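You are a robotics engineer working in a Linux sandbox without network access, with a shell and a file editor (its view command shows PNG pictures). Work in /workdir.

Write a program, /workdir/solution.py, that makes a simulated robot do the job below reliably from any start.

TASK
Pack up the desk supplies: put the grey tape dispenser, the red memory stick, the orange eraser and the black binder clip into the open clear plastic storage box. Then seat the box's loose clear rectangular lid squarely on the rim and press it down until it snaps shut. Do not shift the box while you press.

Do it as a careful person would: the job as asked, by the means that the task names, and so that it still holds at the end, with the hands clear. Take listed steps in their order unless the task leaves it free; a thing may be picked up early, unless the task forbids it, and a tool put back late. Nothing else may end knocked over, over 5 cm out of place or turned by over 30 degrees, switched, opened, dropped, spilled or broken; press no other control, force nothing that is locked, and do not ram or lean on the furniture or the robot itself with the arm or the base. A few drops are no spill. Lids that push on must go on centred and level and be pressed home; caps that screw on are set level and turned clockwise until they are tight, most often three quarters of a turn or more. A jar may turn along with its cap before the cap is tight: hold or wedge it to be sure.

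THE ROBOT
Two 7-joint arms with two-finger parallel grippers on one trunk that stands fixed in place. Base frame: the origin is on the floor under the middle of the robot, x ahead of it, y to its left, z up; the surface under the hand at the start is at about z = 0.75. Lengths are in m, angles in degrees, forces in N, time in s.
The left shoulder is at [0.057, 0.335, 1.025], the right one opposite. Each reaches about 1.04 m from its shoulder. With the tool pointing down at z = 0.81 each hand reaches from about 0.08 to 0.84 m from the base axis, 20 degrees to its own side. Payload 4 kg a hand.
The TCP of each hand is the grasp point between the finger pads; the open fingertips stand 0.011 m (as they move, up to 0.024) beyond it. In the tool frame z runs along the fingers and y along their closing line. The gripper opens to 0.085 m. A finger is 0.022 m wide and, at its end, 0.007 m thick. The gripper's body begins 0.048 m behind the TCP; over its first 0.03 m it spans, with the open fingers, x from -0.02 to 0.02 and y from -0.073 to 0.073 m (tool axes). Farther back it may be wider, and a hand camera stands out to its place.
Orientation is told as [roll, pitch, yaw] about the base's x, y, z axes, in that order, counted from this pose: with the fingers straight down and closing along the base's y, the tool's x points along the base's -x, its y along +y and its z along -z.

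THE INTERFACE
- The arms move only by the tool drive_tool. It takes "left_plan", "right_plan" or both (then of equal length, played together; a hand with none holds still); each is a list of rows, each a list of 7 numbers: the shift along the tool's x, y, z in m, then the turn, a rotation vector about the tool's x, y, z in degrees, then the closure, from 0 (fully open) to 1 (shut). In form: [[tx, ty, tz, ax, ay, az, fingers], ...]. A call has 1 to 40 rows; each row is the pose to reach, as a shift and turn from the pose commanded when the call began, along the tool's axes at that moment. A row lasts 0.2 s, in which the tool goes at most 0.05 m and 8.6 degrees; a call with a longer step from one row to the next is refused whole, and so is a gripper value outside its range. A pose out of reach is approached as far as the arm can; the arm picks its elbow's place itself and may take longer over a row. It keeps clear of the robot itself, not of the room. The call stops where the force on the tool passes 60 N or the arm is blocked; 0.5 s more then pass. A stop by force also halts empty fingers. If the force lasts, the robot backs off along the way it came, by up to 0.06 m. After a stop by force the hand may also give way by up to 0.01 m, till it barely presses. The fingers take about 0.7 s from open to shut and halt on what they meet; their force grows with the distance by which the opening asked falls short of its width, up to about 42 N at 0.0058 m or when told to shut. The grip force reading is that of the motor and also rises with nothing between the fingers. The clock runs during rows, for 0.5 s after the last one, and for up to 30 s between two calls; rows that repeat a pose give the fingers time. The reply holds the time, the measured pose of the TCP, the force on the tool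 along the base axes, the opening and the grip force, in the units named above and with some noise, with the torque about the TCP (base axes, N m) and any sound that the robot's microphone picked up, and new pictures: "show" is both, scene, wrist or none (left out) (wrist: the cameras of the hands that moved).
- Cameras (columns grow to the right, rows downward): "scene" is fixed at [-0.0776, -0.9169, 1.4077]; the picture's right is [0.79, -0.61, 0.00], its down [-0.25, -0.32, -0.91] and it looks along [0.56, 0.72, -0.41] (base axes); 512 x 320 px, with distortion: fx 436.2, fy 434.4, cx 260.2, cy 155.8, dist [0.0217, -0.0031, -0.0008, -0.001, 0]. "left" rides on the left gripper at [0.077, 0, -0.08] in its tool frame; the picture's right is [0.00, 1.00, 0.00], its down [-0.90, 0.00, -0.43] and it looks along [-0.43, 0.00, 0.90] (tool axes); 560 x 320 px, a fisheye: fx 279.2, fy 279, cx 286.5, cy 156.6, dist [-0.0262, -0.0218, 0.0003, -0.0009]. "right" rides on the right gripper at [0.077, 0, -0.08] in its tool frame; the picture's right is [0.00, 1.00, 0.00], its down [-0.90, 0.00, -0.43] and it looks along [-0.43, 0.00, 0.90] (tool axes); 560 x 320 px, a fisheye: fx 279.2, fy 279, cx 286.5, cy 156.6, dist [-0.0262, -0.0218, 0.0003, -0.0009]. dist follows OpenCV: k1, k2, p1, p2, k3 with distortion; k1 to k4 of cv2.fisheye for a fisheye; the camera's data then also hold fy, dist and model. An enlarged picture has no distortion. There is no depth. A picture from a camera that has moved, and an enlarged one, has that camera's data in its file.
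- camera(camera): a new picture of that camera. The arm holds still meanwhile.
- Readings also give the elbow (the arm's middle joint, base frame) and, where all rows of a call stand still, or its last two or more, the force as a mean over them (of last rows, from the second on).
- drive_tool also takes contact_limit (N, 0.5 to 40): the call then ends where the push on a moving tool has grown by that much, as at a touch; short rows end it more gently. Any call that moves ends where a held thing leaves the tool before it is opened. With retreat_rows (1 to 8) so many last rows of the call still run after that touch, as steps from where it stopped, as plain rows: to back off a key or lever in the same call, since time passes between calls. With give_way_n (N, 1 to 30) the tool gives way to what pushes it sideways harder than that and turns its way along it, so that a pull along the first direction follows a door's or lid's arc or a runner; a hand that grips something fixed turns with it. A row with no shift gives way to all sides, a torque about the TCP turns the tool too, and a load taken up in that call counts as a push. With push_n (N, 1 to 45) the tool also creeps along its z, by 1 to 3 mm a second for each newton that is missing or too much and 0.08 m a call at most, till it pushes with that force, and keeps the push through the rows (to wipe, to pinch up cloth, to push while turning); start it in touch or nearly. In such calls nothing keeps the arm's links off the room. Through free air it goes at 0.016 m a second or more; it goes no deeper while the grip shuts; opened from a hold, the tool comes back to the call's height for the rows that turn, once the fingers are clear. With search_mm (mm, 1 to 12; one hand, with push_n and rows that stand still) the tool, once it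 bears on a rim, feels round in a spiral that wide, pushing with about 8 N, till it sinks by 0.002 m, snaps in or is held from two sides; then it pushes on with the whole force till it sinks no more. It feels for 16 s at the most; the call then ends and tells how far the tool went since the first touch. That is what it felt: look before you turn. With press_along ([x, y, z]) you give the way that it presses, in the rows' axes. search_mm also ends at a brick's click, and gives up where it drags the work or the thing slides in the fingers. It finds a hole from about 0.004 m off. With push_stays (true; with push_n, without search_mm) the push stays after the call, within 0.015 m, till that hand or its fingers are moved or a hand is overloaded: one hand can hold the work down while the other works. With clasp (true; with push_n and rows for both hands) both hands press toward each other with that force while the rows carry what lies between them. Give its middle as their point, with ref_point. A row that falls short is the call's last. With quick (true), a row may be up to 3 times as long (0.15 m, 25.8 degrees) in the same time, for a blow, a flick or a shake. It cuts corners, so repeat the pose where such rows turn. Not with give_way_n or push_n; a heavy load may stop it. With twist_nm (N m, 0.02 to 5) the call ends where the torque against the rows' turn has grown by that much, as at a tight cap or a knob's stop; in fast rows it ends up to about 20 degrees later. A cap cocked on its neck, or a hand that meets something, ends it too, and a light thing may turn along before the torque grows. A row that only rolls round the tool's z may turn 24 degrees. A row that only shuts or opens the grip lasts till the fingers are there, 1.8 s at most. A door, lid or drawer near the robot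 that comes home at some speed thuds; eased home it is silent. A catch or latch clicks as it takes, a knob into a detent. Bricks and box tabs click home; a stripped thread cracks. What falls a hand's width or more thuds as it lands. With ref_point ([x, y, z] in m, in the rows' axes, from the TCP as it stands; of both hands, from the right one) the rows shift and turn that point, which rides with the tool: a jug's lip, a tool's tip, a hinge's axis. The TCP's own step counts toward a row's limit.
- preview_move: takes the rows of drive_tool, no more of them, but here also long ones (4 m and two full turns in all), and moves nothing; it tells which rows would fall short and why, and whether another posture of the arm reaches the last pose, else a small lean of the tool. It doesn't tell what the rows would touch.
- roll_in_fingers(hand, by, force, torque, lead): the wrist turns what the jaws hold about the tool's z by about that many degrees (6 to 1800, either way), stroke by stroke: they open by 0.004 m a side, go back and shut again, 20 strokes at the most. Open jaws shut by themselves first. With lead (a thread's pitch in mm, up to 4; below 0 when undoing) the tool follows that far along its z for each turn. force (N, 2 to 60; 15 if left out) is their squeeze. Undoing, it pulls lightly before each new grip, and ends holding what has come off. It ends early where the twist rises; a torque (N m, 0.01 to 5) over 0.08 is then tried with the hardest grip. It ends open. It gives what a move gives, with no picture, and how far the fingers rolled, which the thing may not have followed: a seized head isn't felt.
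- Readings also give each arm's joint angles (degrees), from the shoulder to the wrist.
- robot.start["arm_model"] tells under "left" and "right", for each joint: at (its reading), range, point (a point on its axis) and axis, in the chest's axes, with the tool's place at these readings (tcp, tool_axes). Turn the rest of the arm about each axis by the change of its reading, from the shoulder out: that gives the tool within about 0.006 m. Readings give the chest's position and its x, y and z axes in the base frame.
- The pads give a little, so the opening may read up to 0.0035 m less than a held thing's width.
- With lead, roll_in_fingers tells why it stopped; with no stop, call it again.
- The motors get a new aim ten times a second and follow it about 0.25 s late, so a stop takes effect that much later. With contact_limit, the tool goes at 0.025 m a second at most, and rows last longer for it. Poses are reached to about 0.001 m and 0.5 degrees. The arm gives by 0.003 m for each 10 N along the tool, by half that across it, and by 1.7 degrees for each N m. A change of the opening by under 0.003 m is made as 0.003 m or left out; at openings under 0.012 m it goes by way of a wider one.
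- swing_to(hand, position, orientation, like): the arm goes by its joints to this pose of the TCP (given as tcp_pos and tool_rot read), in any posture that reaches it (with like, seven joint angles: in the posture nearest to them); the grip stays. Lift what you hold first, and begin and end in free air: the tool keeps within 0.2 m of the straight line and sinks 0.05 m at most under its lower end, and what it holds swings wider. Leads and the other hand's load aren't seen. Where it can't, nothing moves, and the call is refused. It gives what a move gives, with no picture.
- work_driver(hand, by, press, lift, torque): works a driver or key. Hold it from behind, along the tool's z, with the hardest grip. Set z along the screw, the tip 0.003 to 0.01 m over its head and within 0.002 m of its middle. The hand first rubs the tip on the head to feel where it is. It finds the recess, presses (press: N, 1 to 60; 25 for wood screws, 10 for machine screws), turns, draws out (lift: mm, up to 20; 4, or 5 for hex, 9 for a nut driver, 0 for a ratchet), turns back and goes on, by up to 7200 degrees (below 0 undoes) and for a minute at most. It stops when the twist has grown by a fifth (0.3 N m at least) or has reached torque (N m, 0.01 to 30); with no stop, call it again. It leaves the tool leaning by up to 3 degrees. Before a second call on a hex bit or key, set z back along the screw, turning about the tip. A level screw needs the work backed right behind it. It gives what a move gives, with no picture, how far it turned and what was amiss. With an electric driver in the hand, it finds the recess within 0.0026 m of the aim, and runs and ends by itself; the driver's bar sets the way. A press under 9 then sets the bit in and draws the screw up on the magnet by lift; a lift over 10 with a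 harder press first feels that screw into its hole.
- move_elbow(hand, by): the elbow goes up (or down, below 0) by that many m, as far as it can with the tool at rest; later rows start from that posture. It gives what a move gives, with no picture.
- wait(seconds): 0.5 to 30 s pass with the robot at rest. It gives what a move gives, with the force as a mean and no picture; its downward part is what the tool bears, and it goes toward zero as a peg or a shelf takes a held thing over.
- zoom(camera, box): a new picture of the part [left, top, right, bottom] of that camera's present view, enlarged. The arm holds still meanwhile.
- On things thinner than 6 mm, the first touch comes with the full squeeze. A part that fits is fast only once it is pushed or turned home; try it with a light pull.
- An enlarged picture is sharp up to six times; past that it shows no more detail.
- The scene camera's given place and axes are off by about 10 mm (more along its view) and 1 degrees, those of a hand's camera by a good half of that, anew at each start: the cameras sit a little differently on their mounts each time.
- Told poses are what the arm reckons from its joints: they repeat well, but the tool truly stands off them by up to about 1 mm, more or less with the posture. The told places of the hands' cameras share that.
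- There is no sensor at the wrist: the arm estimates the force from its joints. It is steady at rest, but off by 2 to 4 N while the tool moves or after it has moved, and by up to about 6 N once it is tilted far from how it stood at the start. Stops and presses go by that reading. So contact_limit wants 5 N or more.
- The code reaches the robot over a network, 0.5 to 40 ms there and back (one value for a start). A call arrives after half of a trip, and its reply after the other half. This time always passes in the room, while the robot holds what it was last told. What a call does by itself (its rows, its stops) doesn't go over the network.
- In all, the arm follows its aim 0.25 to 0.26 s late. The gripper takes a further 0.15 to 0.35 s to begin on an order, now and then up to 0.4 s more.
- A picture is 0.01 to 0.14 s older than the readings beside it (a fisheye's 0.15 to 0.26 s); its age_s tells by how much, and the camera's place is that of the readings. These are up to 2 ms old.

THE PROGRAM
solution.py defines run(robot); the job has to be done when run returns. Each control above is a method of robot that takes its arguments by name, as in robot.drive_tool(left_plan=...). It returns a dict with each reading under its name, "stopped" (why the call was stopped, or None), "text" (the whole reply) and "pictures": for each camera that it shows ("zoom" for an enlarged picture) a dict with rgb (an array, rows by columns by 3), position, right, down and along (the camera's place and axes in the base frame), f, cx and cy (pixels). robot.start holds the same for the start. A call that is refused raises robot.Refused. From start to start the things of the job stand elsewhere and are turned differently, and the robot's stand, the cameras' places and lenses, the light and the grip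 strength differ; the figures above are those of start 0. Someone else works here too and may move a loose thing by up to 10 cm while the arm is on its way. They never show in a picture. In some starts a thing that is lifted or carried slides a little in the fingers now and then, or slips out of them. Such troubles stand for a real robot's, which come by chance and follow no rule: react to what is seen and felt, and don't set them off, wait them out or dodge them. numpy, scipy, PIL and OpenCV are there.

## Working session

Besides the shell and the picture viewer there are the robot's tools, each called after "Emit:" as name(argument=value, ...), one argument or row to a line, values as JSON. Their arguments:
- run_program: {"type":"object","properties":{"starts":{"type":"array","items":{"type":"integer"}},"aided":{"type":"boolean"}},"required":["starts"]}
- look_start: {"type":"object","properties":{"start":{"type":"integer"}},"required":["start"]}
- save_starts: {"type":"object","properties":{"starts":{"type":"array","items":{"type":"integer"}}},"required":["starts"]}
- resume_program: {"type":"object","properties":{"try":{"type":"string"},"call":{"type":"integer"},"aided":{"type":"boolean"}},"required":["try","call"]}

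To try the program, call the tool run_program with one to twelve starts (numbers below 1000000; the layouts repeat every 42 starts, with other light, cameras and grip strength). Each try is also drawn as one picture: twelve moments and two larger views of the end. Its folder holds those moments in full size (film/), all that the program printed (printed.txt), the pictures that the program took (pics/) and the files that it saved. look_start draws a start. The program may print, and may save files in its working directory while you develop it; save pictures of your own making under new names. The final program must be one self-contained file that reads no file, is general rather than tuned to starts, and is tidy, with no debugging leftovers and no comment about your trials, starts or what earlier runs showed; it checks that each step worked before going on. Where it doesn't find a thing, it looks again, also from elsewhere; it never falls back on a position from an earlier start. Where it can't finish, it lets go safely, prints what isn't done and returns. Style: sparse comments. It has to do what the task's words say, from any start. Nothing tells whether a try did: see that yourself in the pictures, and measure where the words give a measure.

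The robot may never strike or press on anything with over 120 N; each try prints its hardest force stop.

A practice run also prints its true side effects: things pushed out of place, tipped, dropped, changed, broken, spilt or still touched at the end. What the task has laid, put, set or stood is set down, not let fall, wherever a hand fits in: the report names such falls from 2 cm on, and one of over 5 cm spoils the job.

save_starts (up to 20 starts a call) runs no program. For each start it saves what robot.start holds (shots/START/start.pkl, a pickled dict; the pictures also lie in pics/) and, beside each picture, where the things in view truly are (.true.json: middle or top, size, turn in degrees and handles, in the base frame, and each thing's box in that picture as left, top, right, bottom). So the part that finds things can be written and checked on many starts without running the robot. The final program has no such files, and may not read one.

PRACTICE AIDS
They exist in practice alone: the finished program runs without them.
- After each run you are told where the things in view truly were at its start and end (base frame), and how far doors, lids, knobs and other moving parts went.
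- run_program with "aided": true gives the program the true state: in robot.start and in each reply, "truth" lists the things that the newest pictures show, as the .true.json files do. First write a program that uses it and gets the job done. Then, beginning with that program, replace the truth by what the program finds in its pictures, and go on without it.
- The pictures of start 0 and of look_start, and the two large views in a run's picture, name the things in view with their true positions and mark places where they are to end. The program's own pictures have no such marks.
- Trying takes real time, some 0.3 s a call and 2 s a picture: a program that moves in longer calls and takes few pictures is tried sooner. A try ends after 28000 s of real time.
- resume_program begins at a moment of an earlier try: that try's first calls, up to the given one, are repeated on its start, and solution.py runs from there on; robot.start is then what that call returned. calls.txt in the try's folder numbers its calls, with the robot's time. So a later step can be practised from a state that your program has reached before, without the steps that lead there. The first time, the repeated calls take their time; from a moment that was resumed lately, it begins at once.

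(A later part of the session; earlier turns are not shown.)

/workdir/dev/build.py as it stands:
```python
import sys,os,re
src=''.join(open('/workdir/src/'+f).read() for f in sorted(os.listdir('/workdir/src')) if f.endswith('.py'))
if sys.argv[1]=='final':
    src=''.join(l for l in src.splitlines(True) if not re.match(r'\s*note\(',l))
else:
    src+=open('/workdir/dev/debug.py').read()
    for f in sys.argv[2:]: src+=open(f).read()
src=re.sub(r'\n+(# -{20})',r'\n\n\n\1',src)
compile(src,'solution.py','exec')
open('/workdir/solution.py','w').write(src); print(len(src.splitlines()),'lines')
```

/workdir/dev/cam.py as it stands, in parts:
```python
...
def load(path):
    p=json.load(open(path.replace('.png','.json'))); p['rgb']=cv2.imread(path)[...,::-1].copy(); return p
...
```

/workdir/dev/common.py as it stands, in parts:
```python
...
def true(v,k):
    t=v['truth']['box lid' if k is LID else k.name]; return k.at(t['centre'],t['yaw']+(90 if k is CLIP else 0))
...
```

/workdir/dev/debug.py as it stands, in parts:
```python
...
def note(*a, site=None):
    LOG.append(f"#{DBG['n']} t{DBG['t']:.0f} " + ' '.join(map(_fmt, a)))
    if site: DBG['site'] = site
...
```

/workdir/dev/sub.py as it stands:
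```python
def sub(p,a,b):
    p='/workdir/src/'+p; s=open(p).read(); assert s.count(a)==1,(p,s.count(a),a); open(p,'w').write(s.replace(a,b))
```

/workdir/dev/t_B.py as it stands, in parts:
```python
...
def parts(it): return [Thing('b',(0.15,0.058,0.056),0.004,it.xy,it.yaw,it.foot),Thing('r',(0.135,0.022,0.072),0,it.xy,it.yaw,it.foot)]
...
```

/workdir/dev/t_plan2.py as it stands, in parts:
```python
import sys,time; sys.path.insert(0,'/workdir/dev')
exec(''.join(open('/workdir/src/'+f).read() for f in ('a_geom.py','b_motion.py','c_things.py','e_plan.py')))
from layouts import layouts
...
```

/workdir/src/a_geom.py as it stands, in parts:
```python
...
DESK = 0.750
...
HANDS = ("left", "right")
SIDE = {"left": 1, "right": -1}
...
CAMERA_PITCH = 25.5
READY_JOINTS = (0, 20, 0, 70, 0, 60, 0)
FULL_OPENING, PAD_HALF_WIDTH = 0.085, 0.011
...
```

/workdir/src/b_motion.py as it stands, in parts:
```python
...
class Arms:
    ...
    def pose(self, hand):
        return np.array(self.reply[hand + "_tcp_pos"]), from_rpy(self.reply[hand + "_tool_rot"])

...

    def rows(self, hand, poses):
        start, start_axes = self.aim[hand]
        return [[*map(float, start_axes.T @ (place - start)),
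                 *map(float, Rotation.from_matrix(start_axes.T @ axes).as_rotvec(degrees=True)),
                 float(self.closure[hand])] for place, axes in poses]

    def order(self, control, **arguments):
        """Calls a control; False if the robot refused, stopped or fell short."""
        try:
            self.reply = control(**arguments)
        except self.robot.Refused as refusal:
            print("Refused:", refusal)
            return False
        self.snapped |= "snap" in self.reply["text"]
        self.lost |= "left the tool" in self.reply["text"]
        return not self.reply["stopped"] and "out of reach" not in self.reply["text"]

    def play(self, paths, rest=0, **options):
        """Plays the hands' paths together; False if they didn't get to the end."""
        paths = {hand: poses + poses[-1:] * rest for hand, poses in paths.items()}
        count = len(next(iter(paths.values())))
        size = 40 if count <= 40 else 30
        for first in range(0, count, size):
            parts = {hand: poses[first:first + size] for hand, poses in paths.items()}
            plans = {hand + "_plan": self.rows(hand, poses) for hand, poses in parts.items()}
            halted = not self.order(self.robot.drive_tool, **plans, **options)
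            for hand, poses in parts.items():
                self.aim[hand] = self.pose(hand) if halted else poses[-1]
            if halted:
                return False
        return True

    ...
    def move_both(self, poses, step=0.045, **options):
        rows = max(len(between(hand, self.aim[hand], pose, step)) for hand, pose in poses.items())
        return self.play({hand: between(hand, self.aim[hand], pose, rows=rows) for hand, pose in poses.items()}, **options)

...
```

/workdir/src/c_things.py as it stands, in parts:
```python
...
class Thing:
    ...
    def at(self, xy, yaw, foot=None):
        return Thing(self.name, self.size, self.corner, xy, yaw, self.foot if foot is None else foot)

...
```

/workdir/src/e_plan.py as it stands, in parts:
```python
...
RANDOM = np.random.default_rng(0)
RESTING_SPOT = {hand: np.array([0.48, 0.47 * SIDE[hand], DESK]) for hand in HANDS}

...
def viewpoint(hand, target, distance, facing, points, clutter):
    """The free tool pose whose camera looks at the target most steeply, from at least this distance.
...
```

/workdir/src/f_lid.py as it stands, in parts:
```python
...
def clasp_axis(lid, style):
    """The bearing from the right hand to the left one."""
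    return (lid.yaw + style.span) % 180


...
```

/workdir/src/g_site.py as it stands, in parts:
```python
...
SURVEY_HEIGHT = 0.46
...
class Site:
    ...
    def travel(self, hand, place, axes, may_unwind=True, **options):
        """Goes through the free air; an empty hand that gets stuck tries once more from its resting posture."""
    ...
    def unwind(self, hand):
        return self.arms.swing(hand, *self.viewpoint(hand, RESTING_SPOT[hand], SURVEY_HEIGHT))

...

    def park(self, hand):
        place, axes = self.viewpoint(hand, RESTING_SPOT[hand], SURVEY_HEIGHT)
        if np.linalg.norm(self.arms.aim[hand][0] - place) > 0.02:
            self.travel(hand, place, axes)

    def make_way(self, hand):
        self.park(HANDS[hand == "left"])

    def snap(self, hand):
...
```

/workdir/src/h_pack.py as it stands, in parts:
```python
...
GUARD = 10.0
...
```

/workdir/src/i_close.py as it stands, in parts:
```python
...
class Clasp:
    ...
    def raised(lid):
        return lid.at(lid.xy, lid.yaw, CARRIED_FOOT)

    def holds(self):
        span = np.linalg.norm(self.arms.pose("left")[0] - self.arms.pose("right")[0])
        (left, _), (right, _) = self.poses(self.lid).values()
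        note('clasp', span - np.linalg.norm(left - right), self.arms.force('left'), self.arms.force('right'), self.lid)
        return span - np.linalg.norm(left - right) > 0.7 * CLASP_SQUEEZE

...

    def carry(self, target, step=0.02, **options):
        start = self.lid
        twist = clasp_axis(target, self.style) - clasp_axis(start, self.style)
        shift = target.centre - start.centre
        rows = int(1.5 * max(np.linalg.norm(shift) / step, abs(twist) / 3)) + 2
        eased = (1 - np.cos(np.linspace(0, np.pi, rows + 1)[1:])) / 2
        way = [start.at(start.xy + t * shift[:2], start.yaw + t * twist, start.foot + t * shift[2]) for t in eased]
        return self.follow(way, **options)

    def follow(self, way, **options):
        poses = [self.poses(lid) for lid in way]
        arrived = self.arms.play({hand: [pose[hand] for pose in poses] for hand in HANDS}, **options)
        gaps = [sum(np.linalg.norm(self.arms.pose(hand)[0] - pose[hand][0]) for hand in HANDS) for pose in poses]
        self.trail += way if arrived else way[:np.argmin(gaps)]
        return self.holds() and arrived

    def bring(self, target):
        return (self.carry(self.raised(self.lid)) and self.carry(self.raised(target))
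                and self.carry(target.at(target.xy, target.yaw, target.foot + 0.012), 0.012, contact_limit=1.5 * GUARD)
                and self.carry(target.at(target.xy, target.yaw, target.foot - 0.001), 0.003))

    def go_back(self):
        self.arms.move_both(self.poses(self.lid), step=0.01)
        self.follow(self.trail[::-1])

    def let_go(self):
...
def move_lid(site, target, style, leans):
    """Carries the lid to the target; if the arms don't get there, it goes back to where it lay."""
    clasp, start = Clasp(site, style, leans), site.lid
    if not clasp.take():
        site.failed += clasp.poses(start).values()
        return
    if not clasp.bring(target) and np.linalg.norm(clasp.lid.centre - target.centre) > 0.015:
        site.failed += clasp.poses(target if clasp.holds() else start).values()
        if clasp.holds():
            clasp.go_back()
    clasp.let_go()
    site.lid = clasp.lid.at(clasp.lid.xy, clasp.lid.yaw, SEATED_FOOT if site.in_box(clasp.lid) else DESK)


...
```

```bash
cd /workdir; python - <<'E'
import glob,json,collections,numpy as np
D=collections.defaultdict(list)
for f in glob.glob('shots/*/pics/*.true.json')+glob.glob('shots/*/*.true.json'):
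    d=json.load(open(f)); d=d if isinstance(d,list) else d.get('things',d.get('truth',[]))
    for t in d:
        top=(t.get('foot_top_z') or [0,t.get('top_z',0)])[1]
        c=t.get('centre') or t.get('top')
        if c and max(top,c[2])>0.9: D[t['name']].append([*c,top])
for k,v in D.items():
    v=np.array(v); print(k,len(v),v.min(0),v.max(0))
E
PYTHONPATH=dev python - <<'E'
from sub import sub
sub('e_plan.py','np.array([0.48, 0.47 * SIDE[hand], DESK])','np.array([0.57, 0.58 * SIDE[hand], DESK])')
sub('a_geom.py','READY_JOINTS = (0, 20, 0, 70, 0, 60, 0)','READY_JOINTS = (-25, 15, 0, 85, 0, 55, 0)')
sub('b_motion.py','''    def rows(self, hand, poses):''','''    def leans_back(self, hand):
        return self.reply[hand + "_joint angles"][1] < 0

    def rows(self, hand, poses):''')
sub('b_motion.py','''    def order(self, control, **arguments):''','''    def plans(self, paths):
        return {hand + "_plan": self.rows(hand, poses) for hand, poses in paths.items()}

    def would_reach(self, paths):
        return "fall short" not in self.robot.preview_move(**self.plans(paths))["text"]

    def order(self, control, **arguments):''')
sub('b_motion.py','''            plans = {hand + "_plan": self.rows(hand, poses) for hand, poses in parts.items()}
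            halted = not self.order(self.robot.drive_tool, **plans, **options)''','''            halted = not self.order(self.robot.drive_tool, **self.plans(parts), **options)''')
sub('g_site.py','''    def park(self, hand):
        place, axes = self.viewpoint(hand, RESTING_SPOT[hand], SURVEY_HEIGHT)
        if np.linalg.norm(self.arms.aim[hand][0] - place) > 0.02:
            self.travel(hand, place, axes)
''','''    def park(self, hand):
        """Rests the hand aside. An upper arm that leans back there has wound the shoulder toward its stop."""
        place, axes = self.viewpoint(hand, RESTING_SPOT[hand], SURVEY_HEIGHT)
        if np.linalg.norm(self.arms.aim[hand][0] - place) > 0.02:
            if self.travel(hand, place, axes) and self.arms.leans_back(hand):
                note('UNWIND', hand, np.array(self.arms.reply[hand + '_joint angles']))
                self.unwind(hand)
''')
sub('i_close.py','''    def carry(self, target, step=0.02, **options):
        start = self.lid
        twist = clasp_axis(target, self.style) - clasp_axis(start, self.style)
        shift = target.centre - start.centre
        rows = int(1.5 * max(np.linalg.norm(shift) / step, abs(twist) / 3)) + 2
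        eased = (1 - np.cos(np.linspace(0, np.pi, rows + 1)[1:])) / 2
        way = [start.at(start.xy + t * shift[:2], start.yaw + t * twist, start.foot + t * shift[2]) for t in eased]
        return self.follow(way, **options)

    def follow(self, way, **options):
        poses = [self.poses(lid) for lid in way]
        arrived = self.arms.play({hand: [pose[hand] for pose in poses] for hand in HANDS}, **options)
        gaps = [sum(np.linalg.norm(self.arms.pose(hand)[0] - pose[hand][0]) for hand in HANDS) for pose in poses]
        self.trail += way if arrived else way[:np.argmin(gaps)]
        return self.holds() and arrived

    def bring(self, target):
        return (self.carry(self.raised(self.lid)) and self.carry(self.raised(target))
                and self.carry(target.at(target.xy, target.yaw, target.foot + 0.012), 0.012, contact_limit=1.5 * GUARD)
                and self.carry(target.at(target.xy, target.yaw, target.foot - 0.001), 0.003))

    def go_back(self):
        self.arms.move_both(self.poses(self.lid), step=0.01)
        self.follow(self.trail[::-1])
''','''    def way(self, start, target, step, rows=None):
        twist = clasp_axis(target, self.style) - clasp_axis(start, self.style)
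        shift = target.centre - start.centre
        rows = rows or int(1.5 * max(np.linalg.norm(shift) / step, abs(twist) / 3)) + 2
        eased = (1 - np.cos(np.linspace(0, np.pi, rows + 1)[1:])) / 2
        return [start.at(start.xy + t * shift[:2], start.yaw + t * twist, start.foot + t * shift[2]) for t in eased]

    def paths(self, way):
        return {hand: [self.poses(lid)[hand] for lid in way] for hand in HANDS}

    def follow(self, way, **options):
        paths = self.paths(way)
        arrived = self.arms.play(paths, **options)
        gaps = sum(np.linalg.norm([place for place, _ in paths[hand]] - self.arms.pose(hand)[0], axis=1) for hand in HANDS)
        self.trail += way if arrived else way[:gaps.argmin()]
        return self.holds() and arrived

    def carry(self, target, step=0.02, **options):
        return self.follow(self.way(self.lid, target, step), **options)

    def bring(self, target):
        """Lifts the lid only if the arms get all the way, since a hand that falls short lets it drop."""
        lifted, over = self.raised(self.lid), self.raised(target)
        near, down = (target.at(target.xy, target.yaw, target.foot + height) for height in (0.012, -0.001))
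        note('preview', self.arms.would_reach(self.paths([lifted, *self.way(lifted, over, None, 30), near])))
        return (self.arms.would_reach(self.paths([lifted, *self.way(lifted, over, None, 30), near]))
                and self.carry(lifted) and self.carry(over)
                and self.carry(near, 0.012, contact_limit=1.5 * GUARD) and self.carry(down, 0.003))

    def regain(self):
        """Takes both hands back to the last pose that they reached; True if the lid is still between them."""
        self.arms.move_both(self.poses(self.lid), step=0.01, rest=1)
        return self.holds()
''')
sub('i_close.py','''        site.failed += clasp.poses(target if clasp.holds() else start).values()
        if clasp.holds():
            clasp.go_back()
''','''        held = clasp.regain()
        site.failed += clasp.poses(target if held else start).values()
        if held:
            clasp.follow(clasp.trail[::-1])
''')
E
python dev/build.py dev; awk 'length>124' src/*.py | grep -v "note("
```

```text
1750 lines
```

```bash
cd /workdir; PYTHONPATH=dev python - <<'E'
from sub import sub
sub('i_close.py','''    def way(self, start, target, step, rows=None):''','''    def way(self, start, target, step=0.02):''')
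sub('i_close.py','''        rows = rows or int(1.5 * max''','''        rows = int(1.5 * max''')
sub('i_close.py','''        note('preview', self.arms.would_reach(self.paths([lifted, *self.way(lifted, over, None, 30), near])))
        return (self.arms.would_reach(self.paths([lifted, *self.way(lifted, over, None, 30), near]))
''','''        note('preview', self.arms.would_reach(self.paths([*self.way(lifted, over)[::3], over, near])))
        return (self.arms.would_reach(self.paths([*self.way(lifted, over)[::3], over, near]))
''')
E
python dev/build.py dev; find shots -name "*.true.json" | head -3; python - <<'E'
import glob,json,collections,numpy as np
D=collections.defaultdict(list)
fs=glob.glob('/workdir/shots/**/*.true.json',recursive=True); print(len(fs)); print(open(fs[0]).read()[:300])
E
```

```text
1750 lines
shots/3/pics/000_scene.true.json
shots/3/pics/000_right.true.json
shots/3/pics/000_left.true.json
90
{"time_s": 0.0, "things": [{"name": "tape dispenser", "centre": [0.573, -0.162, 0.786], "size": [0.15, 0.058, 0.072], "yaw": 123.0, "tilt": 0, "foot_top_z": [0.75, 0.822], "box": [209, 201, 238, 253]}, {"name": "storage box", "centre": [0.771, -0.091, 0.801], "size": [0.228, 0.154, 0.102], "yaw": 10
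```

Emit:
run_program(
  starts=[798291,209,218,231,237,271,230,215,240,242,214,226],
  aided=true,
)

```text
start 798291: the program ran to its end; ended at 317 s after 137 calls; force stops 0; side effects: storage box/cap is still touched; picture: runs/062_start798291/film.png
truly, at the start (base frame, m): tape dispenser middle [0.556, -0.242, 0.786], turned 118.0 degrees; storage box middle [0.758, -0.05, 0.801], turned 113.0 degrees; memory stick middle [0.694, 0.293, 0.755], turned 83.0 degrees; eraser middle [0.501, -0.092, 0.756], turned 48.0 degrees; binder clip middle [0.526, 0.261, 0.758], turned 82.0 degrees
truly, at the end (base frame, m): tape dispenser middle [0.714, -0.048, 0.79], turned -68.0 degrees; storage box middle [0.754, -0.049, 0.801], turned 113.0 degrees; memory stick middle [0.811, -0.107, 0.759], turned 0.0 degrees; eraser middle [0.789, -0.03, 0.76], turned -67.0 degrees; binder clip middle [0.773, -0.012, 0.771], turned 113.0 degrees; box lid middle [0.698, 0.275, 0.755], turned -89.0 degrees; display headset middle [0.795, 0.584, 0.792], turned -60.0 degrees; torn wrapper middle [0.966, -0.015, 0.757], its own corners [[0.928, -0.04, 0.751], [0.995, -0.04, 0.767], [1.004, 0.01, 0.753], [0.935, 0.013, 0.77]], 89% lying open; stapler arm middle [1.041, 0.058, 0.795], turned to -22.0 degrees (shut -22.0, open 0.0); stapler middle [1.042, 0.06, 0.763], turned -104.0 degrees; tissue pack middle [1.072, -0.052, 0.783]
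truly, parts that move: clear report folder cover flap turns from 0 (shut) to 180 (open) degrees: -0 at the start, -0 to -0 on the way, -0 at the end; display book cover flap turns from 0 (shut) to 180 (open) degrees: -0 at the start, -0 to -0 on the way, -0 at the end; stapler arm turns from -22 (shut) to 0 (open) degrees: -22 at the start, -22 to -22 on the way, -22 at the end; clip box lid turns from 0 (shut) to 150 (open) degrees: -0 at the start, -0 to -0 on the way, -0 at the end
bot.preview_move(**self.plans(paths))["text"]
                               ~~~~~~~~~~~~~~~~~~~~~~~^^^^^^^^^^^^^^^^^^^^^
  File "solution.py", line 1736, in call
    rep = f(**k); s.seen(rep, name, k); return rep
                  ~~~~~~^^^^^^^^^^^^^^
  File "solution.py", line 1723, in seen
    note('   SAYS', name, ' | '.join(odd)[:260], *[(h[0], np.array(rep[h + '_tcp_pos']), np.array(rep[h + '_ft_force']), np.round(rep[h + '_joint angles'])) for h in HANDS if h + '_plan' in k])
                                                                   ~~~^^^^^^^^^^^^^^^^
KeyError: 'left_tcp_pos'

calls 137 pics 40 cpu 21

start 209: the program ran to its end; ended at 329 s after 150 calls; force stops 0; side effects: storage box/cap is still touched; picture: runs/062_start209/film.png
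truly, at the start (base frame, m): tape dispenser middle [0.664, -0.358, 0.786], turned 172.0 degrees; storage box middle [0.84, -0.111, 0.801], turned -138.0 degrees; memory stick middle [0.677, 0.106, 0.755], turned 163.0 degrees; eraser middle [0.614, -0.102, 0.756], turned 112.0 degrees; binder clip middle [0.718, 0.213, 0.758], turned 105.0 degrees
truly, at the end (base frame, m): tape dispenser middle [0.793, -0.098, 0.79], turned -140.0 degrees; storage box middle [0.836, -0.11, 0.801], turned -139.0 degrees; memory stick middle [0.91, -0.083, 0.759], turned 173.0 degrees; eraser middle [0.856, -0.13, 0.76], turned -53.0 degrees; binder clip middle [0.828, -0.159, 0.762], turned 68.0 degrees; box lid middle [0.645, 0.199, 0.755], turned -90.0 degrees; torn wrapper middle [1.016, -0.065, 0.757], its own corners [[0.978, -0.09, 0.751], [1.045, -0.09, 0.767], [1.054, -0.04, 0.753], [0.985, -0.037, 0.77]], 89% lying open; display headset middle [0.845, 0.534, 0.792], turned -60.0 degrees; stapler middle [1.092, 0.01, 0.763], turned -104.0 degrees; stapler arm middle [1.091, 0.008, 0.795], turned to -22.0 degrees (shut -22.0, open 0.0)
truly, parts that move: clear report folder cover flap turns from 0 (shut) to 180 (open) degrees: -0 at the start, -0 to -0 on the way, -0 at the end; stapler arm turns from -22 (shut) to 0 (open) degrees: -22 at the start, -22 to -22 on the way, -22 at the end; clip box lid turns from 0 (shut) to 150 (open) degrees: -0 at the start, -0 to -0 on the way, -0 at the end
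bot.preview_move(**self.plans(paths))["text"]
                               ~~~~~~~~~~~~~~~~~~~~~~~^^^^^^^^^^^^^^^^^^^^^
  File "solution.py", line 1736, in call
    rep = f(**k); s.seen(rep, name, k); return rep
                  ~~~~~~^^^^^^^^^^^^^^
  File "solution.py", line 1723, in seen
    note('   SAYS', name, ' | '.join(odd)[:260], *[(h[0], np.array(rep[h + '_tcp_pos']), np.array(rep[h + '_ft_force']), np.round(rep[h + '_joint angles'])) for h in HANDS if h + '_plan' in k])
                                                                   ~~~^^^^^^^^^^^^^^^^
KeyError: 'left_tcp_pos'

calls 150 pics 44 cpu 25

start 218: the program ran to its end; ended at 307 s after 136 calls; force stops 0; side effects: storage box/cap is still touched; picture: runs/062_start218/film.png
truly, at the start (base frame, m): tape dispenser middle [0.542, -0.356, 0.786], turned -161.0 degrees; storage box middle [0.833, -0.086, 0.801], turned 86.0 degrees; memory stick middle [0.539, 0.275, 0.755], turned -128.0 degrees; eraser middle [0.651, -0.04, 0.756], turned -168.0 degrees; binder clip middle [0.558, 0.179, 0.758], turned -3.0 degrees
truly, at the end (base frame, m): tape dispenser middle [0.859, -0.101, 0.79], turned 93.0 degrees; storage box middle [0.836, -0.085, 0.801], turned 87.0 degrees; memory stick middle [0.804, -0.014, 0.759], turned -172.0 degrees; eraser middle [0.806, -0.094, 0.76], turned -93.0 degrees; binder clip middle [0.803, -0.143, 0.762], turned 94.0 degrees; box lid middle [0.748, 0.176, 0.756], turned -90.0 degrees; display headset middle [0.795, 0.584, 0.792], turned -60.0 degrees; torn wrapper middle [0.966, -0.015, 0.757], its own corners [[0.928, -0.04, 0.751], [0.995, -0.04, 0.767], [1.004, 0.01, 0.753], [0.935, 0.013, 0.77]], 89% lying open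; stapler arm middle [1.041, 0.058, 0.795], turned to -22.0 degrees (shut -22.0, open 0.0); stapler middle [1.042, 0.06, 0.763], turned -104.0 degrees; paper serviette middle [1.161, 0.33, 0.892], its own corners [[1.087, 0.34, 0.892], [1.151, 0.257, 0.892], [1.234, 0.321, 0.892], [1.17, 0.404, 0.892]], 100% lying open; metal spacer middle [1.174, 0.252, 0.896], turned -90.0 degrees; clip box lid middle [1.161, 0.107, 0.789], turned to -0.0 degrees (shut 0.0, open 150.0); paper clip box middle [1.162, 0.108, 0.769], turned -62.0 degrees; left cable flap middle [1.099, 0.621, 0.75], turned to -0.0 degrees (shut 0.0, open 100.0); tall plastic cup middle [1.179, 0.334, 1.001], turned -90.0 degrees
truly, parts that move: clear report folder cover flap turns from 0 (shut) to 180 (open) degrees: -0 at the start, -0 to -0 on the way, -0 at the end; display book cover flap turns from 0 (shut) to 180 (open) degrees: -0 at the start, -0 to -0 on the way, -0 at the end; stapler arm turns from -22 (shut) to 0 (open) degrees: -22 at the start, -22 to -22 on the way, -22 at the end; clip box lid turns from 0 (shut) to 150 (open) degrees: -0 at the start, -0 to -0 on the way, -0 at the end; left cable flap turns from 0 (shut) to 100 (open) degrees: -0 at the start, -0 to -0 on the way, -0 at the end
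bot.preview_move(**self.plans(paths))["text"]
                               ~~~~~~~~~~~~~~~~~~~~~~~^^^^^^^^^^^^^^^^^^^^^
  File "solution.py", line 1736, in call
    rep = f(**k); s.seen(rep, name, k); return rep
                  ~~~~~~^^^^^^^^^^^^^^
  File "solution.py", line 1723, in seen
    note('   SAYS', name, ' | '.join(odd)[:260], *[(h[0], np.array(rep[h + '_tcp_pos']), np.array(rep[h + '_ft_force']), np.round(rep[h + '_joint angles'])) for h in HANDS if h + '_plan' in k])
                                                                   ~~~^^^^^^^^^^^^^^^^
KeyError: 'left_tcp_pos'

calls 136 pics 41 cpu 23

start 231: the program ran to its end; ended at 341 s after 160 calls; force stops 0; side effects: storage box/cap is still touched; picture: runs/062_start231/film.png
truly, at the start (base frame, m): tape dispenser middle [0.633, -0.425, 0.786], turned -9.0 degrees; storage box middle [0.588, -0.091, 0.801], turned -3.0 degrees; memory stick middle [0.603, 0.085, 0.755], turned -19.0 degrees; eraser middle [0.558, -0.221, 0.756], turned -102.0 degrees; binder clip middle [0.522, 0.379, 0.758], turned -127.0 degrees
truly, at the end (base frame, m): tape dispenser middle [0.565, -0.125, 0.79], turned -4.0 degrees; storage box middle [0.588, -0.091, 0.801], turned -3.0 degrees; memory stick middle [0.662, -0.067, 0.759], turned 64.0 degrees; eraser middle [0.597, -0.06, 0.76], turned 86.0 degrees; binder clip middle [0.557, -0.061, 0.762], turned -2.0 degrees; box lid middle [0.821, 0.171, 0.755], turned -90.0 degrees; torn wrapper middle [0.966, -0.065, 0.757], its own corners [[0.928, -0.089, 0.751], [0.995, -0.09, 0.767], [1.004, -0.039, 0.753], [0.935, -0.037, 0.77]], 89% lying open; stapler middle [1.042, 0.01, 0.763], turned -104.0 degrees; stapler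 arm middle [1.041, 0.008, 0.795], turned to -22.0 degrees (shut -22.0, open 0.0); display headset middle [0.795, 0.534, 0.792], turned -60.0 degrees; tissue pack middle [1.072, -0.102, 0.783]; clip box lid middle [1.161, 0.057, 0.789], turned to -0.0 degrees (shut 0.0, open 150.0); paper clip box middle [1.162, 0.058, 0.769], turned -62.0 degrees; paper serviette middle [1.161, 0.281, 0.892], its own corners [[1.087, 0.29, 0.892], [1.151, 0.207, 0.892], [1.234, 0.271, 0.892], [1.17, 0.354, 0.892]], 100% lying open; metal spacer middle [1.174, 0.202, 0.896], turned -90.0 degrees; left cable flap middle [1.099, 0.571, 0.75], turned to -0.0 degrees (shut 0.0, open 100.0)
truly, parts that move: clear report folder cover flap turns from 0 (shut) to 180 (open) degrees: -0 at the start, -0 to -0 on the way, -0 at the end; stapler arm turns from -22 (shut) to 0 (open) degrees: -22 at the start, -22 to -22 on the way, -22 at the end; clip box lid turns from 0 (shut) to 150 (open) degrees: -0 at the start, -0 to -0 on the way, -0 at the end; display book cover flap turns from 0 (shut) to 180 (open) degrees: -0 at the start, -0 to -0 on the way, -0 at the end; left cable flap turns from 0 (shut) to 100 (open) degrees: -0 at the start, -0 to -0 on the way, -0 at the end
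bot.preview_move(**self.plans(paths))["text"]
                               ~~~~~~~~~~~~~~~~~~~~~~~^^^^^^^^^^^^^^^^^^^^^
  File "solution.py", line 1736, in call
    rep = f(**k); s.seen(rep, name, k); return rep
                  ~~~~~~^^^^^^^^^^^^^^
  File "solution.py", line 1723, in seen
    note('   SAYS', name, ' | '.join(odd)[:260], *[(h[0], np.array(rep[h + '_tcp_pos']), np.array(rep[h + '_ft_force']), np.round(rep[h + '_joint angles'])) for h in HANDS if h + '_plan' in k])
                                                                   ~~~^^^^^^^^^^^^^^^^
KeyError: 'left_tcp_pos'

calls 160 pics 54 cpu 22

start 237: the program ran to its end; ended at 324 s after 140 calls; force stops 0; side effects: storage box/cap is still touched; picture: runs/062_start237/film.png
truly, at the start (base frame, m): tape dispenser middle [0.692, -0.273, 0.786], turned 124.0 degrees; storage box middle [0.807, -0.024, 0.801], turned 102.0 degrees; memory stick middle [0.511, 0.202, 0.755], turned 144.0 degrees; eraser middle [0.525, -0.245, 0.756], turned 88.0 degrees; binder clip middle [0.57, 0.407, 0.758], turned -78.0 degrees
truly, at the end (base frame, m): tape dispenser middle [0.841, -0.043, 0.79], turned 103.0 degrees; storage box middle [0.803, -0.025, 0.801], turned 102.0 degrees; memory stick middle [0.772, -0.031, 0.759], turned -168.0 degrees; eraser middle [0.778, -0.06, 0.76], turned -166.0 degrees; binder clip middle [0.763, 0.025, 0.762], turned 93.0 degrees; box lid middle [0.727, 0.274, 0.755], turned -89.0 degrees; display headset middle [0.795, 0.634, 0.792], turned -60.0 degrees; torn wrapper middle [0.966, 0.035, 0.757], its own corners [[0.928, 0.011, 0.751], [0.995, 0.01, 0.767], [1.004, 0.061, 0.753], [0.935, 0.063, 0.77]], 89% lying open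; stapler middle [1.042, 0.11, 0.763], turned -104.0 degrees; stapler arm middle [1.041, 0.108, 0.795], turned to -22.0 degrees (shut -22.0, open 0.0); tissue pack middle [1.072, -0.002, 0.783]; clip box lid middle [1.161, 0.157, 0.789], turned to -0.0 degrees (shut 0.0, open 150.0); paper clip box middle [1.162, 0.158, 0.769], turned -62.0 degrees
truly, parts that move: clear report folder cover flap turns from 0 (shut) to 180 (open) degrees: -0 at the start, -0 to -0 on the way, -0 at the end; display book cover flap turns from 0 (shut) to 180 (open) degrees: -0 at the start, -0 to -0 on the way, -0 at the end; stapler arm turns from -22 (shut) to 0 (open) degrees: -22 at the start, -22 to -22 on the way, -22 at the end; clip box lid turns from 0 (shut) to 150 (open) degrees: -0 at the start, -0 to -0 on the way, -0 at the end
bot.preview_move(**self.plans(paths))["text"]
                               ~~~~~~~~~~~~~~~~~~~~~~~^^^^^^^^^^^^^^^^^^^^^
  File "solution.py", line 1736, in call
    rep = f(**k); s.seen(rep, name, k); return rep
                  ~~~~~~^^^^^^^^^^^^^^
  File "solution.py", line 1723, in seen
    note('   SAYS', name, ' | '.join(odd)[:260], *[(h[0], np.array(rep[h + '_tcp_pos']), np.array(rep[h + '_ft_force']), np.round(rep[h + '_joint angles'])) for h in HANDS if h + '_plan' in k])
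                                                                   ~~~^^^^^^^^^^^^^^^^
KeyError: 'left_tcp_pos'

calls 140 pics 42 cpu 20

start 271: the program ran to its end; ended at 382 s after 164 calls; force stops 0; side effects: storage box/cap is still touched; picture: runs/062_start271/film.png
truly, at the start (base frame, m): tape dispenser middle [0.701, -0.395, 0.786], turned 19.0 degrees; storage box middle [0.801, -0.068, 0.801], turned 130.0 degrees; memory stick middle [0.559, 0.313, 0.755], turned -133.0 degrees; eraser middle [0.505, -0.062, 0.756], turned 41.0 degrees; binder clip middle [0.559, 0.436, 0.758], turned -44.0 degrees
truly, at the end (base frame, m): tape dispenser middle [0.764, -0.074, 0.79], turned -49.0 degrees; storage box middle [0.8, -0.069, 0.801], turned 131.0 degrees; memory stick middle [0.87, -0.097, 0.759], turned 29.0 degrees; eraser middle [0.834, -0.039, 0.76], turned -50.0 degrees; binder clip middle [0.808, -0.03, 0.77], turned 132.0 degrees; box lid middle [0.721, 0.227, 0.755], turned -90.0 degrees; display headset middle [0.795, 0.584, 0.792], turned -60.0 degrees; torn wrapper middle [0.966, -0.015, 0.757], its own corners [[0.928, -0.039, 0.751], [0.995, -0.04, 0.767], [1.004, 0.011, 0.753], [0.935, 0.013, 0.77]], 89% lying open; stapler middle [1.042, 0.06, 0.763], turned -104.0 degrees; stapler arm middle [1.041, 0.058, 0.795], turned to -22.0 degrees (shut -22.0, open 0.0); tissue pack middle [1.072, -0.052, 0.783]; clip box lid middle [1.161, 0.107, 0.789], turned to -0.0 degrees (shut 0.0, open 150.0); paper clip box middle [1.162, 0.108, 0.769], turned -62.0 degrees
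truly, parts that move: clear report folder cover flap turns from 0 (shut) to 180 (open) degrees: -0 at the start, -0 to -0 on the way, -0 at the end; display book cover flap turns from 0 (shut) to 180 (open) degrees: -0 at the start, -0 to -0 on the way, -0 at the end; stapler arm turns from -22 (shut) to 0 (open) degrees: -22 at the start, -22 to -22 on the way, -22 at the end; clip box lid turns from 0 (shut) to 150 (open) degrees: -0 at the start, -0 to -0 on the way, -0 at the end
bot.preview_move(**self.plans(paths))["text"]
                               ~~~~~~~~~~~~~~~~~~~~~~~^^^^^^^^^^^^^^^^^^^^^
  File "solution.py", line 1736, in call
    rep = f(**k); s.seen(rep, name, k); return rep
                  ~~~~~~^^^^^^^^^^^^^^
  File "solution.py", line 1723, in seen
    note('   SAYS', name, ' | '.join(odd)[:260], *[(h[0], np.array(rep[h + '_tcp_pos']), np.array(rep[h + '_ft_force']), np.round(rep[h + '_joint angles'])) for h in HANDS if h + '_plan' in k])
                                                                   ~~~^^^^^^^^^^^^^^^^
KeyError: 'left_tcp_pos'

calls 164 pics 47 cpu 29

start 230: the program ran to its end; ended at 347 s after 157 calls; force stops 0; side effects: storage box/cap is still touched; picture: runs/062_start230/film.png
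truly, at the start (base frame, m): tape dispenser middle [0.557, -0.336, 0.786], turned -30.0 degrees; storage box middle [0.752, 0.008, 0.801], turned 2.0 degrees; memory stick middle [0.517, 0.24, 0.755], turned -85.0 degrees; eraser middle [0.564, -0.133, 0.756], turned -128.0 degrees; binder clip middle [0.575, 0.313, 0.758], turned -72.0 degrees
truly, at the end (base frame, m): tape dispenser middle [0.734, -0.031, 0.79], turned 1.0 degrees; storage box middle [0.753, 0.008, 0.801], turned 2.0 degrees; memory stick middle [0.821, 0.039, 0.759], turned 62.0 degrees; eraser middle [0.767, 0.041, 0.76], turned -90.0 degrees; binder clip middle [0.725, 0.034, 0.762], turned 1.0 degrees; box lid middle [0.754, 0.299, 0.755], turned -89.0 degrees; display headset middle [0.795, 0.584, 0.792], turned -60.0 degrees; torn wrapper middle [0.966, -0.015, 0.757], its own corners [[0.928, -0.04, 0.751], [0.995, -0.04, 0.767], [1.004, 0.01, 0.753], [0.935, 0.013, 0.77]], 89% lying open; stapler arm middle [1.041, 0.058, 0.795], turned to -22.0 degrees (shut -22.0, open 0.0); stapler middle [1.042, 0.06, 0.763], turned -104.0 degrees; tissue pack middle [1.072, -0.052, 0.783]; left cable flap middle [1.099, 0.621, 0.75], turned to -0.0 degrees (shut 0.0, open 100.0); clip box lid middle [1.161, 0.107, 0.789], turned to -0.0 degrees (shut 0.0, open 150.0); paper clip box middle [1.162, 0.108, 0.769], turned -62.0 degrees; paper serviette middle [1.161, 0.33, 0.892], its own corners [[1.087, 0.34, 0.892], [1.151, 0.257, 0.892], [1.234, 0.321, 0.892], [1.17, 0.404, 0.892]], 100% lying open
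truly, parts that move: clear report folder cover flap turns from 0 (shut) to 180 (open) degrees: -0 at the start, -0 to -0 on the way, -0 at the end; display book cover flap turns from 0 (shut) to 180 (open) degrees: -0 at the start, -0 to -0 on the way, -0 at the end; stapler arm turns from -22 (shut) to 0 (open) degrees: -22 at the start, -22 to -22 on the way, -22 at the end; clip box lid turns from 0 (shut) to 150 (open) degrees: -0 at the start, -0 to -0 on the way, -0 at the end; left cable flap turns from 0 (shut) to 100 (open) degrees: -0 at the start, -0 to -0 on the way, -0 at the end
bot.preview_move(**self.plans(paths))["text"]
                               ~~~~~~~~~~~~~~~~~~~~~~~^^^^^^^^^^^^^^^^^^^^^
  File "solution.py", line 1736, in call
    rep = f(**k); s.seen(rep, name, k); return rep
                  ~~~~~~^^^^^^^^^^^^^^
  File "solution.py", line 1723, in seen
    note('   SAYS', name, ' | '.join(odd)[:260], *[(h[0], np.array(rep[h + '_tcp_pos']), np.array(rep[h + '_ft_force']), np.round(rep[h + '_joint angles'])) for h in HANDS if h + '_plan' in k])
                                                                   ~~~^^^^^^^^^^^^^^^^
KeyError: 'left_tcp_pos'

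calls 157 pics 50 cpu 25

start 215: the program ran to its end; ended at 352 s after 159 calls; force stops 0; side effects: storage box/cap is still touched; picture: runs/062_start215/film.png
truly, at the start (base frame, m): tape dispenser middle [0.699, -0.257, 0.786], turned 128.0 degrees; storage box middle [0.721, -0.039, 0.801], turned 148.0 degrees; memory stick middle [0.576, 0.313, 0.755], turned 50.0 degrees; eraser middle [0.529, 0.002, 0.756], turned 63.0 degrees; binder clip middle [0.64, 0.13, 0.758], turned -137.0 degrees
truly, at the end (base frame, m): tape dispenser middle [0.683, -0.062, 0.79], turned -33.0 degrees; storage box middle [0.72, -0.04, 0.801], turned 148.0 degrees; memory stick middle [0.799, -0.064, 0.759], turned 55.0 degrees; eraser middle [0.762, -0.032, 0.76], turned 57.0 degrees; binder clip middle [0.723, -0.002, 0.762], turned 151.0 degrees; box lid middle [0.722, 0.301, 0.755], turned -90.0 degrees; display headset middle [0.795, 0.584, 0.792], turned -60.0 degrees; torn wrapper middle [0.966, -0.015, 0.757], its own corners [[0.928, -0.04, 0.751], [0.995, -0.04, 0.767], [1.004, 0.01, 0.753], [0.935, 0.013, 0.77]], 89% lying open; stapler arm middle [1.041, 0.058, 0.795], turned to -22.0 degrees (shut -22.0, open 0.0); stapler middle [1.042, 0.06, 0.763], turned -104.0 degrees; tissue pack middle [1.072, -0.052, 0.783]; left cable flap middle [1.099, 0.621, 0.75], turned to -0.0 degrees (shut 0.0, open 100.0)
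truly, parts that move: clear report folder cover flap turns from 0 (shut) to 180 (open) degrees: -0 at the start, -0 to -0 on the way, -0 at the end; display book cover flap turns from 0 (shut) to 180 (open) degrees: -0 at the start, -0 to -0 on the way, -0 at the end; stapler arm turns from -22 (shut) to 0 (open) degrees: -22 at the start, -22 to -22 on the way, -22 at the end; clip box lid turns from 0 (shut) to 150 (open) degrees: -0 at the start, -0 to -0 on the way, -0 at the end; left cable flap turns from 0 (shut) to 100 (open) degrees: -0 at the start, -0 to -0 on the way, -0 at the end
bot.preview_move(**self.plans(paths))["text"]
                               ~~~~~~~~~~~~~~~~~~~~~~~^^^^^^^^^^^^^^^^^^^^^
  File "solution.py", line 1736, in call
    rep = f(**k); s.seen(rep, name, k); return rep
                  ~~~~~~^^^^^^^^^^^^^^
  File "solution.py", line 1723, in seen
    note('   SAYS', name, ' | '.join(odd)[:260], *[(h[0], np.array(rep[h + '_tcp_pos']), np.array(rep[h + '_ft_force']), np.round(rep[h + '_joint angles'])) for h in HANDS if h + '_plan' in k])
                                                                   ~~~^^^^^^^^^^^^^^^^
KeyError: 'left_tcp_pos'

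calls 159 pics 46 cpu 28

start 240: the program ran to its end; ended at 274 s after 124 calls; force stops 0; side effects: storage box/cap is still touched; picture: runs/062_start240/film.png
truly, at the start (base frame, m): tape dispenser middle [0.676, -0.45, 0.786], turned 118.0 degrees; storage box middle [0.669, -0.179, 0.801], turned 5.0 degrees; memory stick middle [0.615, 0.058, 0.755], turned -177.0 degrees; eraser middle [0.512, -0.415, 0.756], turned 114.0 degrees; binder clip middle [0.594, 0.227, 0.758], turned -99.0 degrees
truly, at the end (base frame, m): tape dispenser middle [0.649, -0.22, 0.79], turned -175.0 degrees; storage box middle [0.669, -0.18, 0.801], turned 5.0 degrees; memory stick middle [0.73, -0.152, 0.759], turned -176.0 degrees; eraser middle [0.658, -0.152, 0.76], turned -85.0 degrees; binder clip middle [0.624, -0.161, 0.762], turned 2.0 degrees; box lid middle [0.821, 0.169, 0.755], turned -90.0 degrees; torn wrapper middle [0.966, -0.065, 0.757], its own corners [[0.928, -0.09, 0.751], [0.995, -0.09, 0.767], [1.004, -0.04, 0.753], [0.935, -0.037, 0.77]], 89% lying open; stapler middle [1.042, 0.01, 0.763], turned -104.0 degrees; stapler arm middle [1.041, 0.008, 0.795], turned to -22.0 degrees (shut -22.0, open 0.0); display headset middle [0.795, 0.534, 0.792], turned -60.0 degrees; tissue pack middle [1.072, -0.102, 0.783]; clip box lid middle [1.161, 0.057, 0.789], turned to -0.0 degrees (shut 0.0, open 150.0); paper clip box middle [1.162, 0.058, 0.769], turned -62.0 degrees; paper serviette middle [1.161, 0.28, 0.892], its own corners [[1.087, 0.29, 0.892], [1.151, 0.207, 0.892], [1.234, 0.271, 0.892], [1.17, 0.354, 0.892]], 100% lying open; metal spacer middle [1.174, 0.202, 0.896], turned -90.0 degrees; left cable flap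 middle [1.099, 0.571, 0.75], turned to -0.0 degrees (shut 0.0, open 100.0)
truly, parts that move: clear report folder cover flap turns from 0 (shut) to 180 (open) degrees: -0 at the start, -0 to -0 on the way, -0 at the end; stapler arm turns from -22 (shut) to 0 (open) degrees: -22 at the start, -22 to -22 on the way, -22 at the end; clip box lid turns from 0 (shut) to 150 (open) degrees: -0 at the start, -0 to -0 on the way, -0 at the end; display book cover flap turns from 0 (shut) to 180 (open) degrees: -0 at the start, -0 to -0 on the way, -0 at the end; left cable flap turns from 0 (shut) to 100 (open) degrees: -0 at the start, -0 to -0 on the way, -0 at the end
bot.preview_move(**self.plans(paths))["text"]
                               ~~~~~~~~~~~~~~~~~~~~~~~^^^^^^^^^^^^^^^^^^^^^
  File "solution.py", line 1736, in call
    rep = f(**k); s.seen(rep, name, k); return rep
                  ~~~~~~^^^^^^^^^^^^^^
  File "solution.py", line 1723, in seen
    note('   SAYS', name, ' | '.join(odd)[:260], *[(h[0], np.array(rep[h + '_tcp_pos']), np.array(rep[h + '_ft_force']), np.round(rep[h + '_joint angles'])) for h in HANDS if h + '_plan' in k])
                                                                   ~~~^^^^^^^^^^^^^^^^
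KeyError: 'left_tcp_pos'

calls 124 pics 38 cpu 22

start 242: the program ran to its end; ended at 360 s after 159 calls; force stops 0; side effects: storage box/cap is still touched; picture: runs/062_start242/film.png
truly, at the start (base frame, m): tape dispenser middle [0.729, -0.435, 0.786], turned 35.0 degrees; storage box middle [0.676, -0.025, 0.801], turned 81.0 degrees; memory stick middle [0.579, 0.19, 0.755], turned -171.0 degrees; eraser middle [0.591, -0.219, 0.756], turned -27.0 degrees; binder clip middle [0.584, 0.27, 0.758], turned 114.0 degrees
truly, at the end (base frame, m): tape dispenser middle [0.636, -0.042, 0.79], turned -99.0 degrees; storage box middle [0.675, -0.025, 0.801], turned 81.0 degrees; eraser middle [0.701, -0.062, 0.76], turned -9.0 degrees; binder clip middle [0.709, -0.022, 0.762], turned 81.0 degrees; box lid middle [0.647, 0.325, 0.755], turned -90.0 degrees; display headset middle [0.845, 0.584, 0.792], turned -60.0 degrees; torn wrapper middle [1.016, -0.015, 0.757], its own corners [[0.978, -0.04, 0.751], [1.045, -0.04, 0.767], [1.054, 0.01, 0.753], [0.985, 0.013, 0.77]], 89% lying open
truly, parts that move: clear report folder cover flap turns from 0 (shut) to 180 (open) degrees: -0 at the start, -0 to -0 on the way, -0 at the end; stapler arm turns from -22 (shut) to 0 (open) degrees: -22 at the start, -22 to -22 on the way, -22 at the end; clip box lid turns from 0 (shut) to 150 (open) degrees: -0 at the start, -0 to -0 on the way, -0 at the end; display book cover flap turns from 0 (shut) to 180 (open) degrees: -0 at the start, -0 to -0 on the way, -0 at the end
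bot.preview_move(**self.plans(paths))["text"]
                               ~~~~~~~~~~~~~~~~~~~~~~~^^^^^^^^^^^^^^^^^^^^^
  File "solution.py", line 1736, in call
    rep = f(**k); s.seen(rep, name, k); return rep
                  ~~~~~~^^^^^^^^^^^^^^
  File "solution.py", line 1723, in seen
    note('   SAYS', name, ' | '.join(odd)[:260], *[(h[0], np.array(rep[h + '_tcp_pos']), np.array(rep[h + '_ft_force']), np.round(rep[h + '_joint angles'])) for h in HANDS if h + '_plan' in k])
                                                                   ~~~^^^^^^^^^^^^^^^^
KeyError: 'left_tcp_pos'

calls 159 pics 46 cpu 26

start 214: the program ran to its end; ended at 303 s after 141 calls; force stops 0; side effects: storage box/cap is still touched; picture: runs/062_start214/film.png
truly, at the start (base frame, m): tape dispenser middle [0.686, -0.383, 0.786], turned -35.0 degrees; storage box middle [0.79, -0.05, 0.801], turned 41.0 degrees; memory stick middle [0.618, 0.122, 0.755], turned 2.0 degrees; eraser middle [0.556, -0.078, 0.756], turned 114.0 degrees; binder clip middle [0.595, 0.231, 0.758], turned 125.0 degrees
truly, at the end (base frame, m): tape dispenser middle [0.75, -0.038, 0.79], turned 41.0 degrees; storage box middle [0.79, -0.05, 0.801], turned 41.0 degrees; memory stick middle [0.864, -0.021, 0.759], turned -46.0 degrees; eraser middle [0.807, -0.091, 0.76], turned 45.0 degrees; binder clip middle [0.791, -0.092, 0.771], turned 39.0 degrees; box lid middle [0.799, 0.249, 0.755], turned -89.0 degrees; display headset middle [0.845, 0.584, 0.792], turned -60.0 degrees; torn wrapper middle [1.016, -0.015, 0.757], its own corners [[0.978, -0.04, 0.751], [1.045, -0.04, 0.767], [1.054, 0.01, 0.753], [0.985, 0.013, 0.77]], 89% lying open; stapler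 middle [1.092, 0.06, 0.763], turned -104.0 degrees; stapler arm middle [1.091, 0.058, 0.795], turned to -22.0 degrees (shut -22.0, open 0.0); tissue pack middle [1.122, -0.052, 0.783]; clip box lid middle [1.211, 0.107, 0.789], turned to -0.0 degrees (shut 0.0, open 150.0); paper clip box middle [1.212, 0.108, 0.769], turned -62.0 degrees; left cable flap middle [1.149, 0.621, 0.75], turned to -0.0 degrees (shut 0.0, open 100.0); paper serviette middle [1.211, 0.33, 0.892], its own corners [[1.137, 0.339, 0.892], [1.201, 0.257, 0.892], [1.284, 0.321, 0.892], [1.22, 0.404, 0.892]], 100% lying open
truly, parts that move: clear report folder cover flap turns from 0 (shut) to 180 (open) degrees: -0 at the start, -0 to -0 on the way, -0 at the end; stapler arm turns from -22 (shut) to 0 (open) degrees: -22 at the start, -22 to -22 on the way, -22 at the end; clip box lid turns from 0 (shut) to 150 (open) degrees: -0 at the start, -0 to -0 on the way, -0 at the end; display book cover flap turns from 0 (shut) to 180 (open) degrees: -0 at the start, -0 to -0 on the way, -0 at the end; left cable flap turns from 0 (shut) to 100 (open) degrees: -0 at the start, -0 to -0 on the way, -0 at the end
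bot.preview_move(**self.plans(paths))["text"]
                               ~~~~~~~~~~~~~~~~~~~~~~~^^^^^^^^^^^^^^^^^^^^^
  File "solution.py", line 1736, in call
    rep = f(**k); s.seen(rep, name, k); return rep
                  ~~~~~~^^^^^^^^^^^^^^
  File "solution.py", line 1723, in seen
    note('   SAYS', name, ' | '.join(odd)[:260], *[(h[0], np.array(rep[h + '_tcp_pos']), np.array(rep[h + '_ft_force']), np.round(rep[h + '_joint angles'])) for h in HANDS if h + '_plan' in k])
                                                                   ~~~^^^^^^^^^^^^^^^^
KeyError: 'left_tcp_pos'

calls 141 pics 42 cpu 22

start 226: the program ran to its end; ended at 355 s after 153 calls; force stops 0; side effects: storage box/cap is still touched; picture: runs/062_start226/film.png
truly, at the start (base frame, m): tape dispenser middle [0.688, -0.396, 0.786], turned 109.0 degrees; storage box middle [0.653, -0.137, 0.801], turned 87.0 degrees; memory stick middle [0.676, 0.222, 0.755], turned 164.0 degrees; eraser middle [0.518, -0.226, 0.756], turned -102.0 degrees; binder clip middle [0.594, 0.033, 0.758], turned 153.0 degrees
truly, at the end (base frame, m): tape dispenser middle [0.615, -0.16, 0.79], turned -94.0 degrees; storage box middle [0.653, -0.137, 0.801], turned 87.0 degrees; eraser middle [0.686, -0.172, 0.76], turned 83.0 degrees; box lid middle [0.721, 0.199, 0.755], turned -90.0 degrees; display headset middle [0.795, 0.534, 0.792], turned -60.0 degrees; torn wrapper middle [0.966, -0.065, 0.757], its own corners [[0.928, -0.09, 0.751], [0.995, -0.09, 0.767], [1.004, -0.04, 0.753], [0.935, -0.037, 0.77]], 89% lying open; stapler middle [1.042, 0.01, 0.763], turned -104.0 degrees; stapler arm middle [1.041, 0.008, 0.795], turned to -22.0 degrees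 (shut -22.0, open 0.0); tissue pack middle [1.072, -0.102, 0.783]; clip box lid middle [1.161, 0.057, 0.789], turned to -0.0 degrees (shut 0.0, open 150.0); paper clip box middle [1.162, 0.058, 0.769], turned -62.0 degrees
truly, parts that move: clear report folder cover flap turns from 0 (shut) to 180 (open) degrees: -0 at the start, -0 to -0 on the way, -0 at the end; stapler arm turns from -22 (shut) to 0 (open) degrees: -22 at the start, -22 to -22 on the way, -22 at the end; clip box lid turns from 0 (shut) to 150 (open) degrees: -0 at the start, -0 to -0 on the way, -0 at the end; left cable flap turns from 0 (shut) to 100 (open) degrees: -0 at the start, -0 to -0 on the way, -0 at the end
bot.preview_move(**self.plans(paths))["text"]
                               ~~~~~~~~~~~~~~~~~~~~~~~^^^^^^^^^^^^^^^^^^^^^
  File "solution.py", line 1736, in call
    rep = f(**k); s.seen(rep, name, k); return rep
                  ~~~~~~^^^^^^^^^^^^^^
  File "solution.py", line 1723, in seen
    note('   SAYS', name, ' | '.join(odd)[:260], *[(h[0], np.array(rep[h + '_tcp_pos']), np.array(rep[h + '_ft_force']), np.round(rep[h + '_joint angles'])) for h in HANDS if h + '_plan' in k])
                                                                   ~~~^^^^^^^^^^^^^^^^
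KeyError: 'left_tcp_pos'

calls 153 pics 43 cpu 32
```

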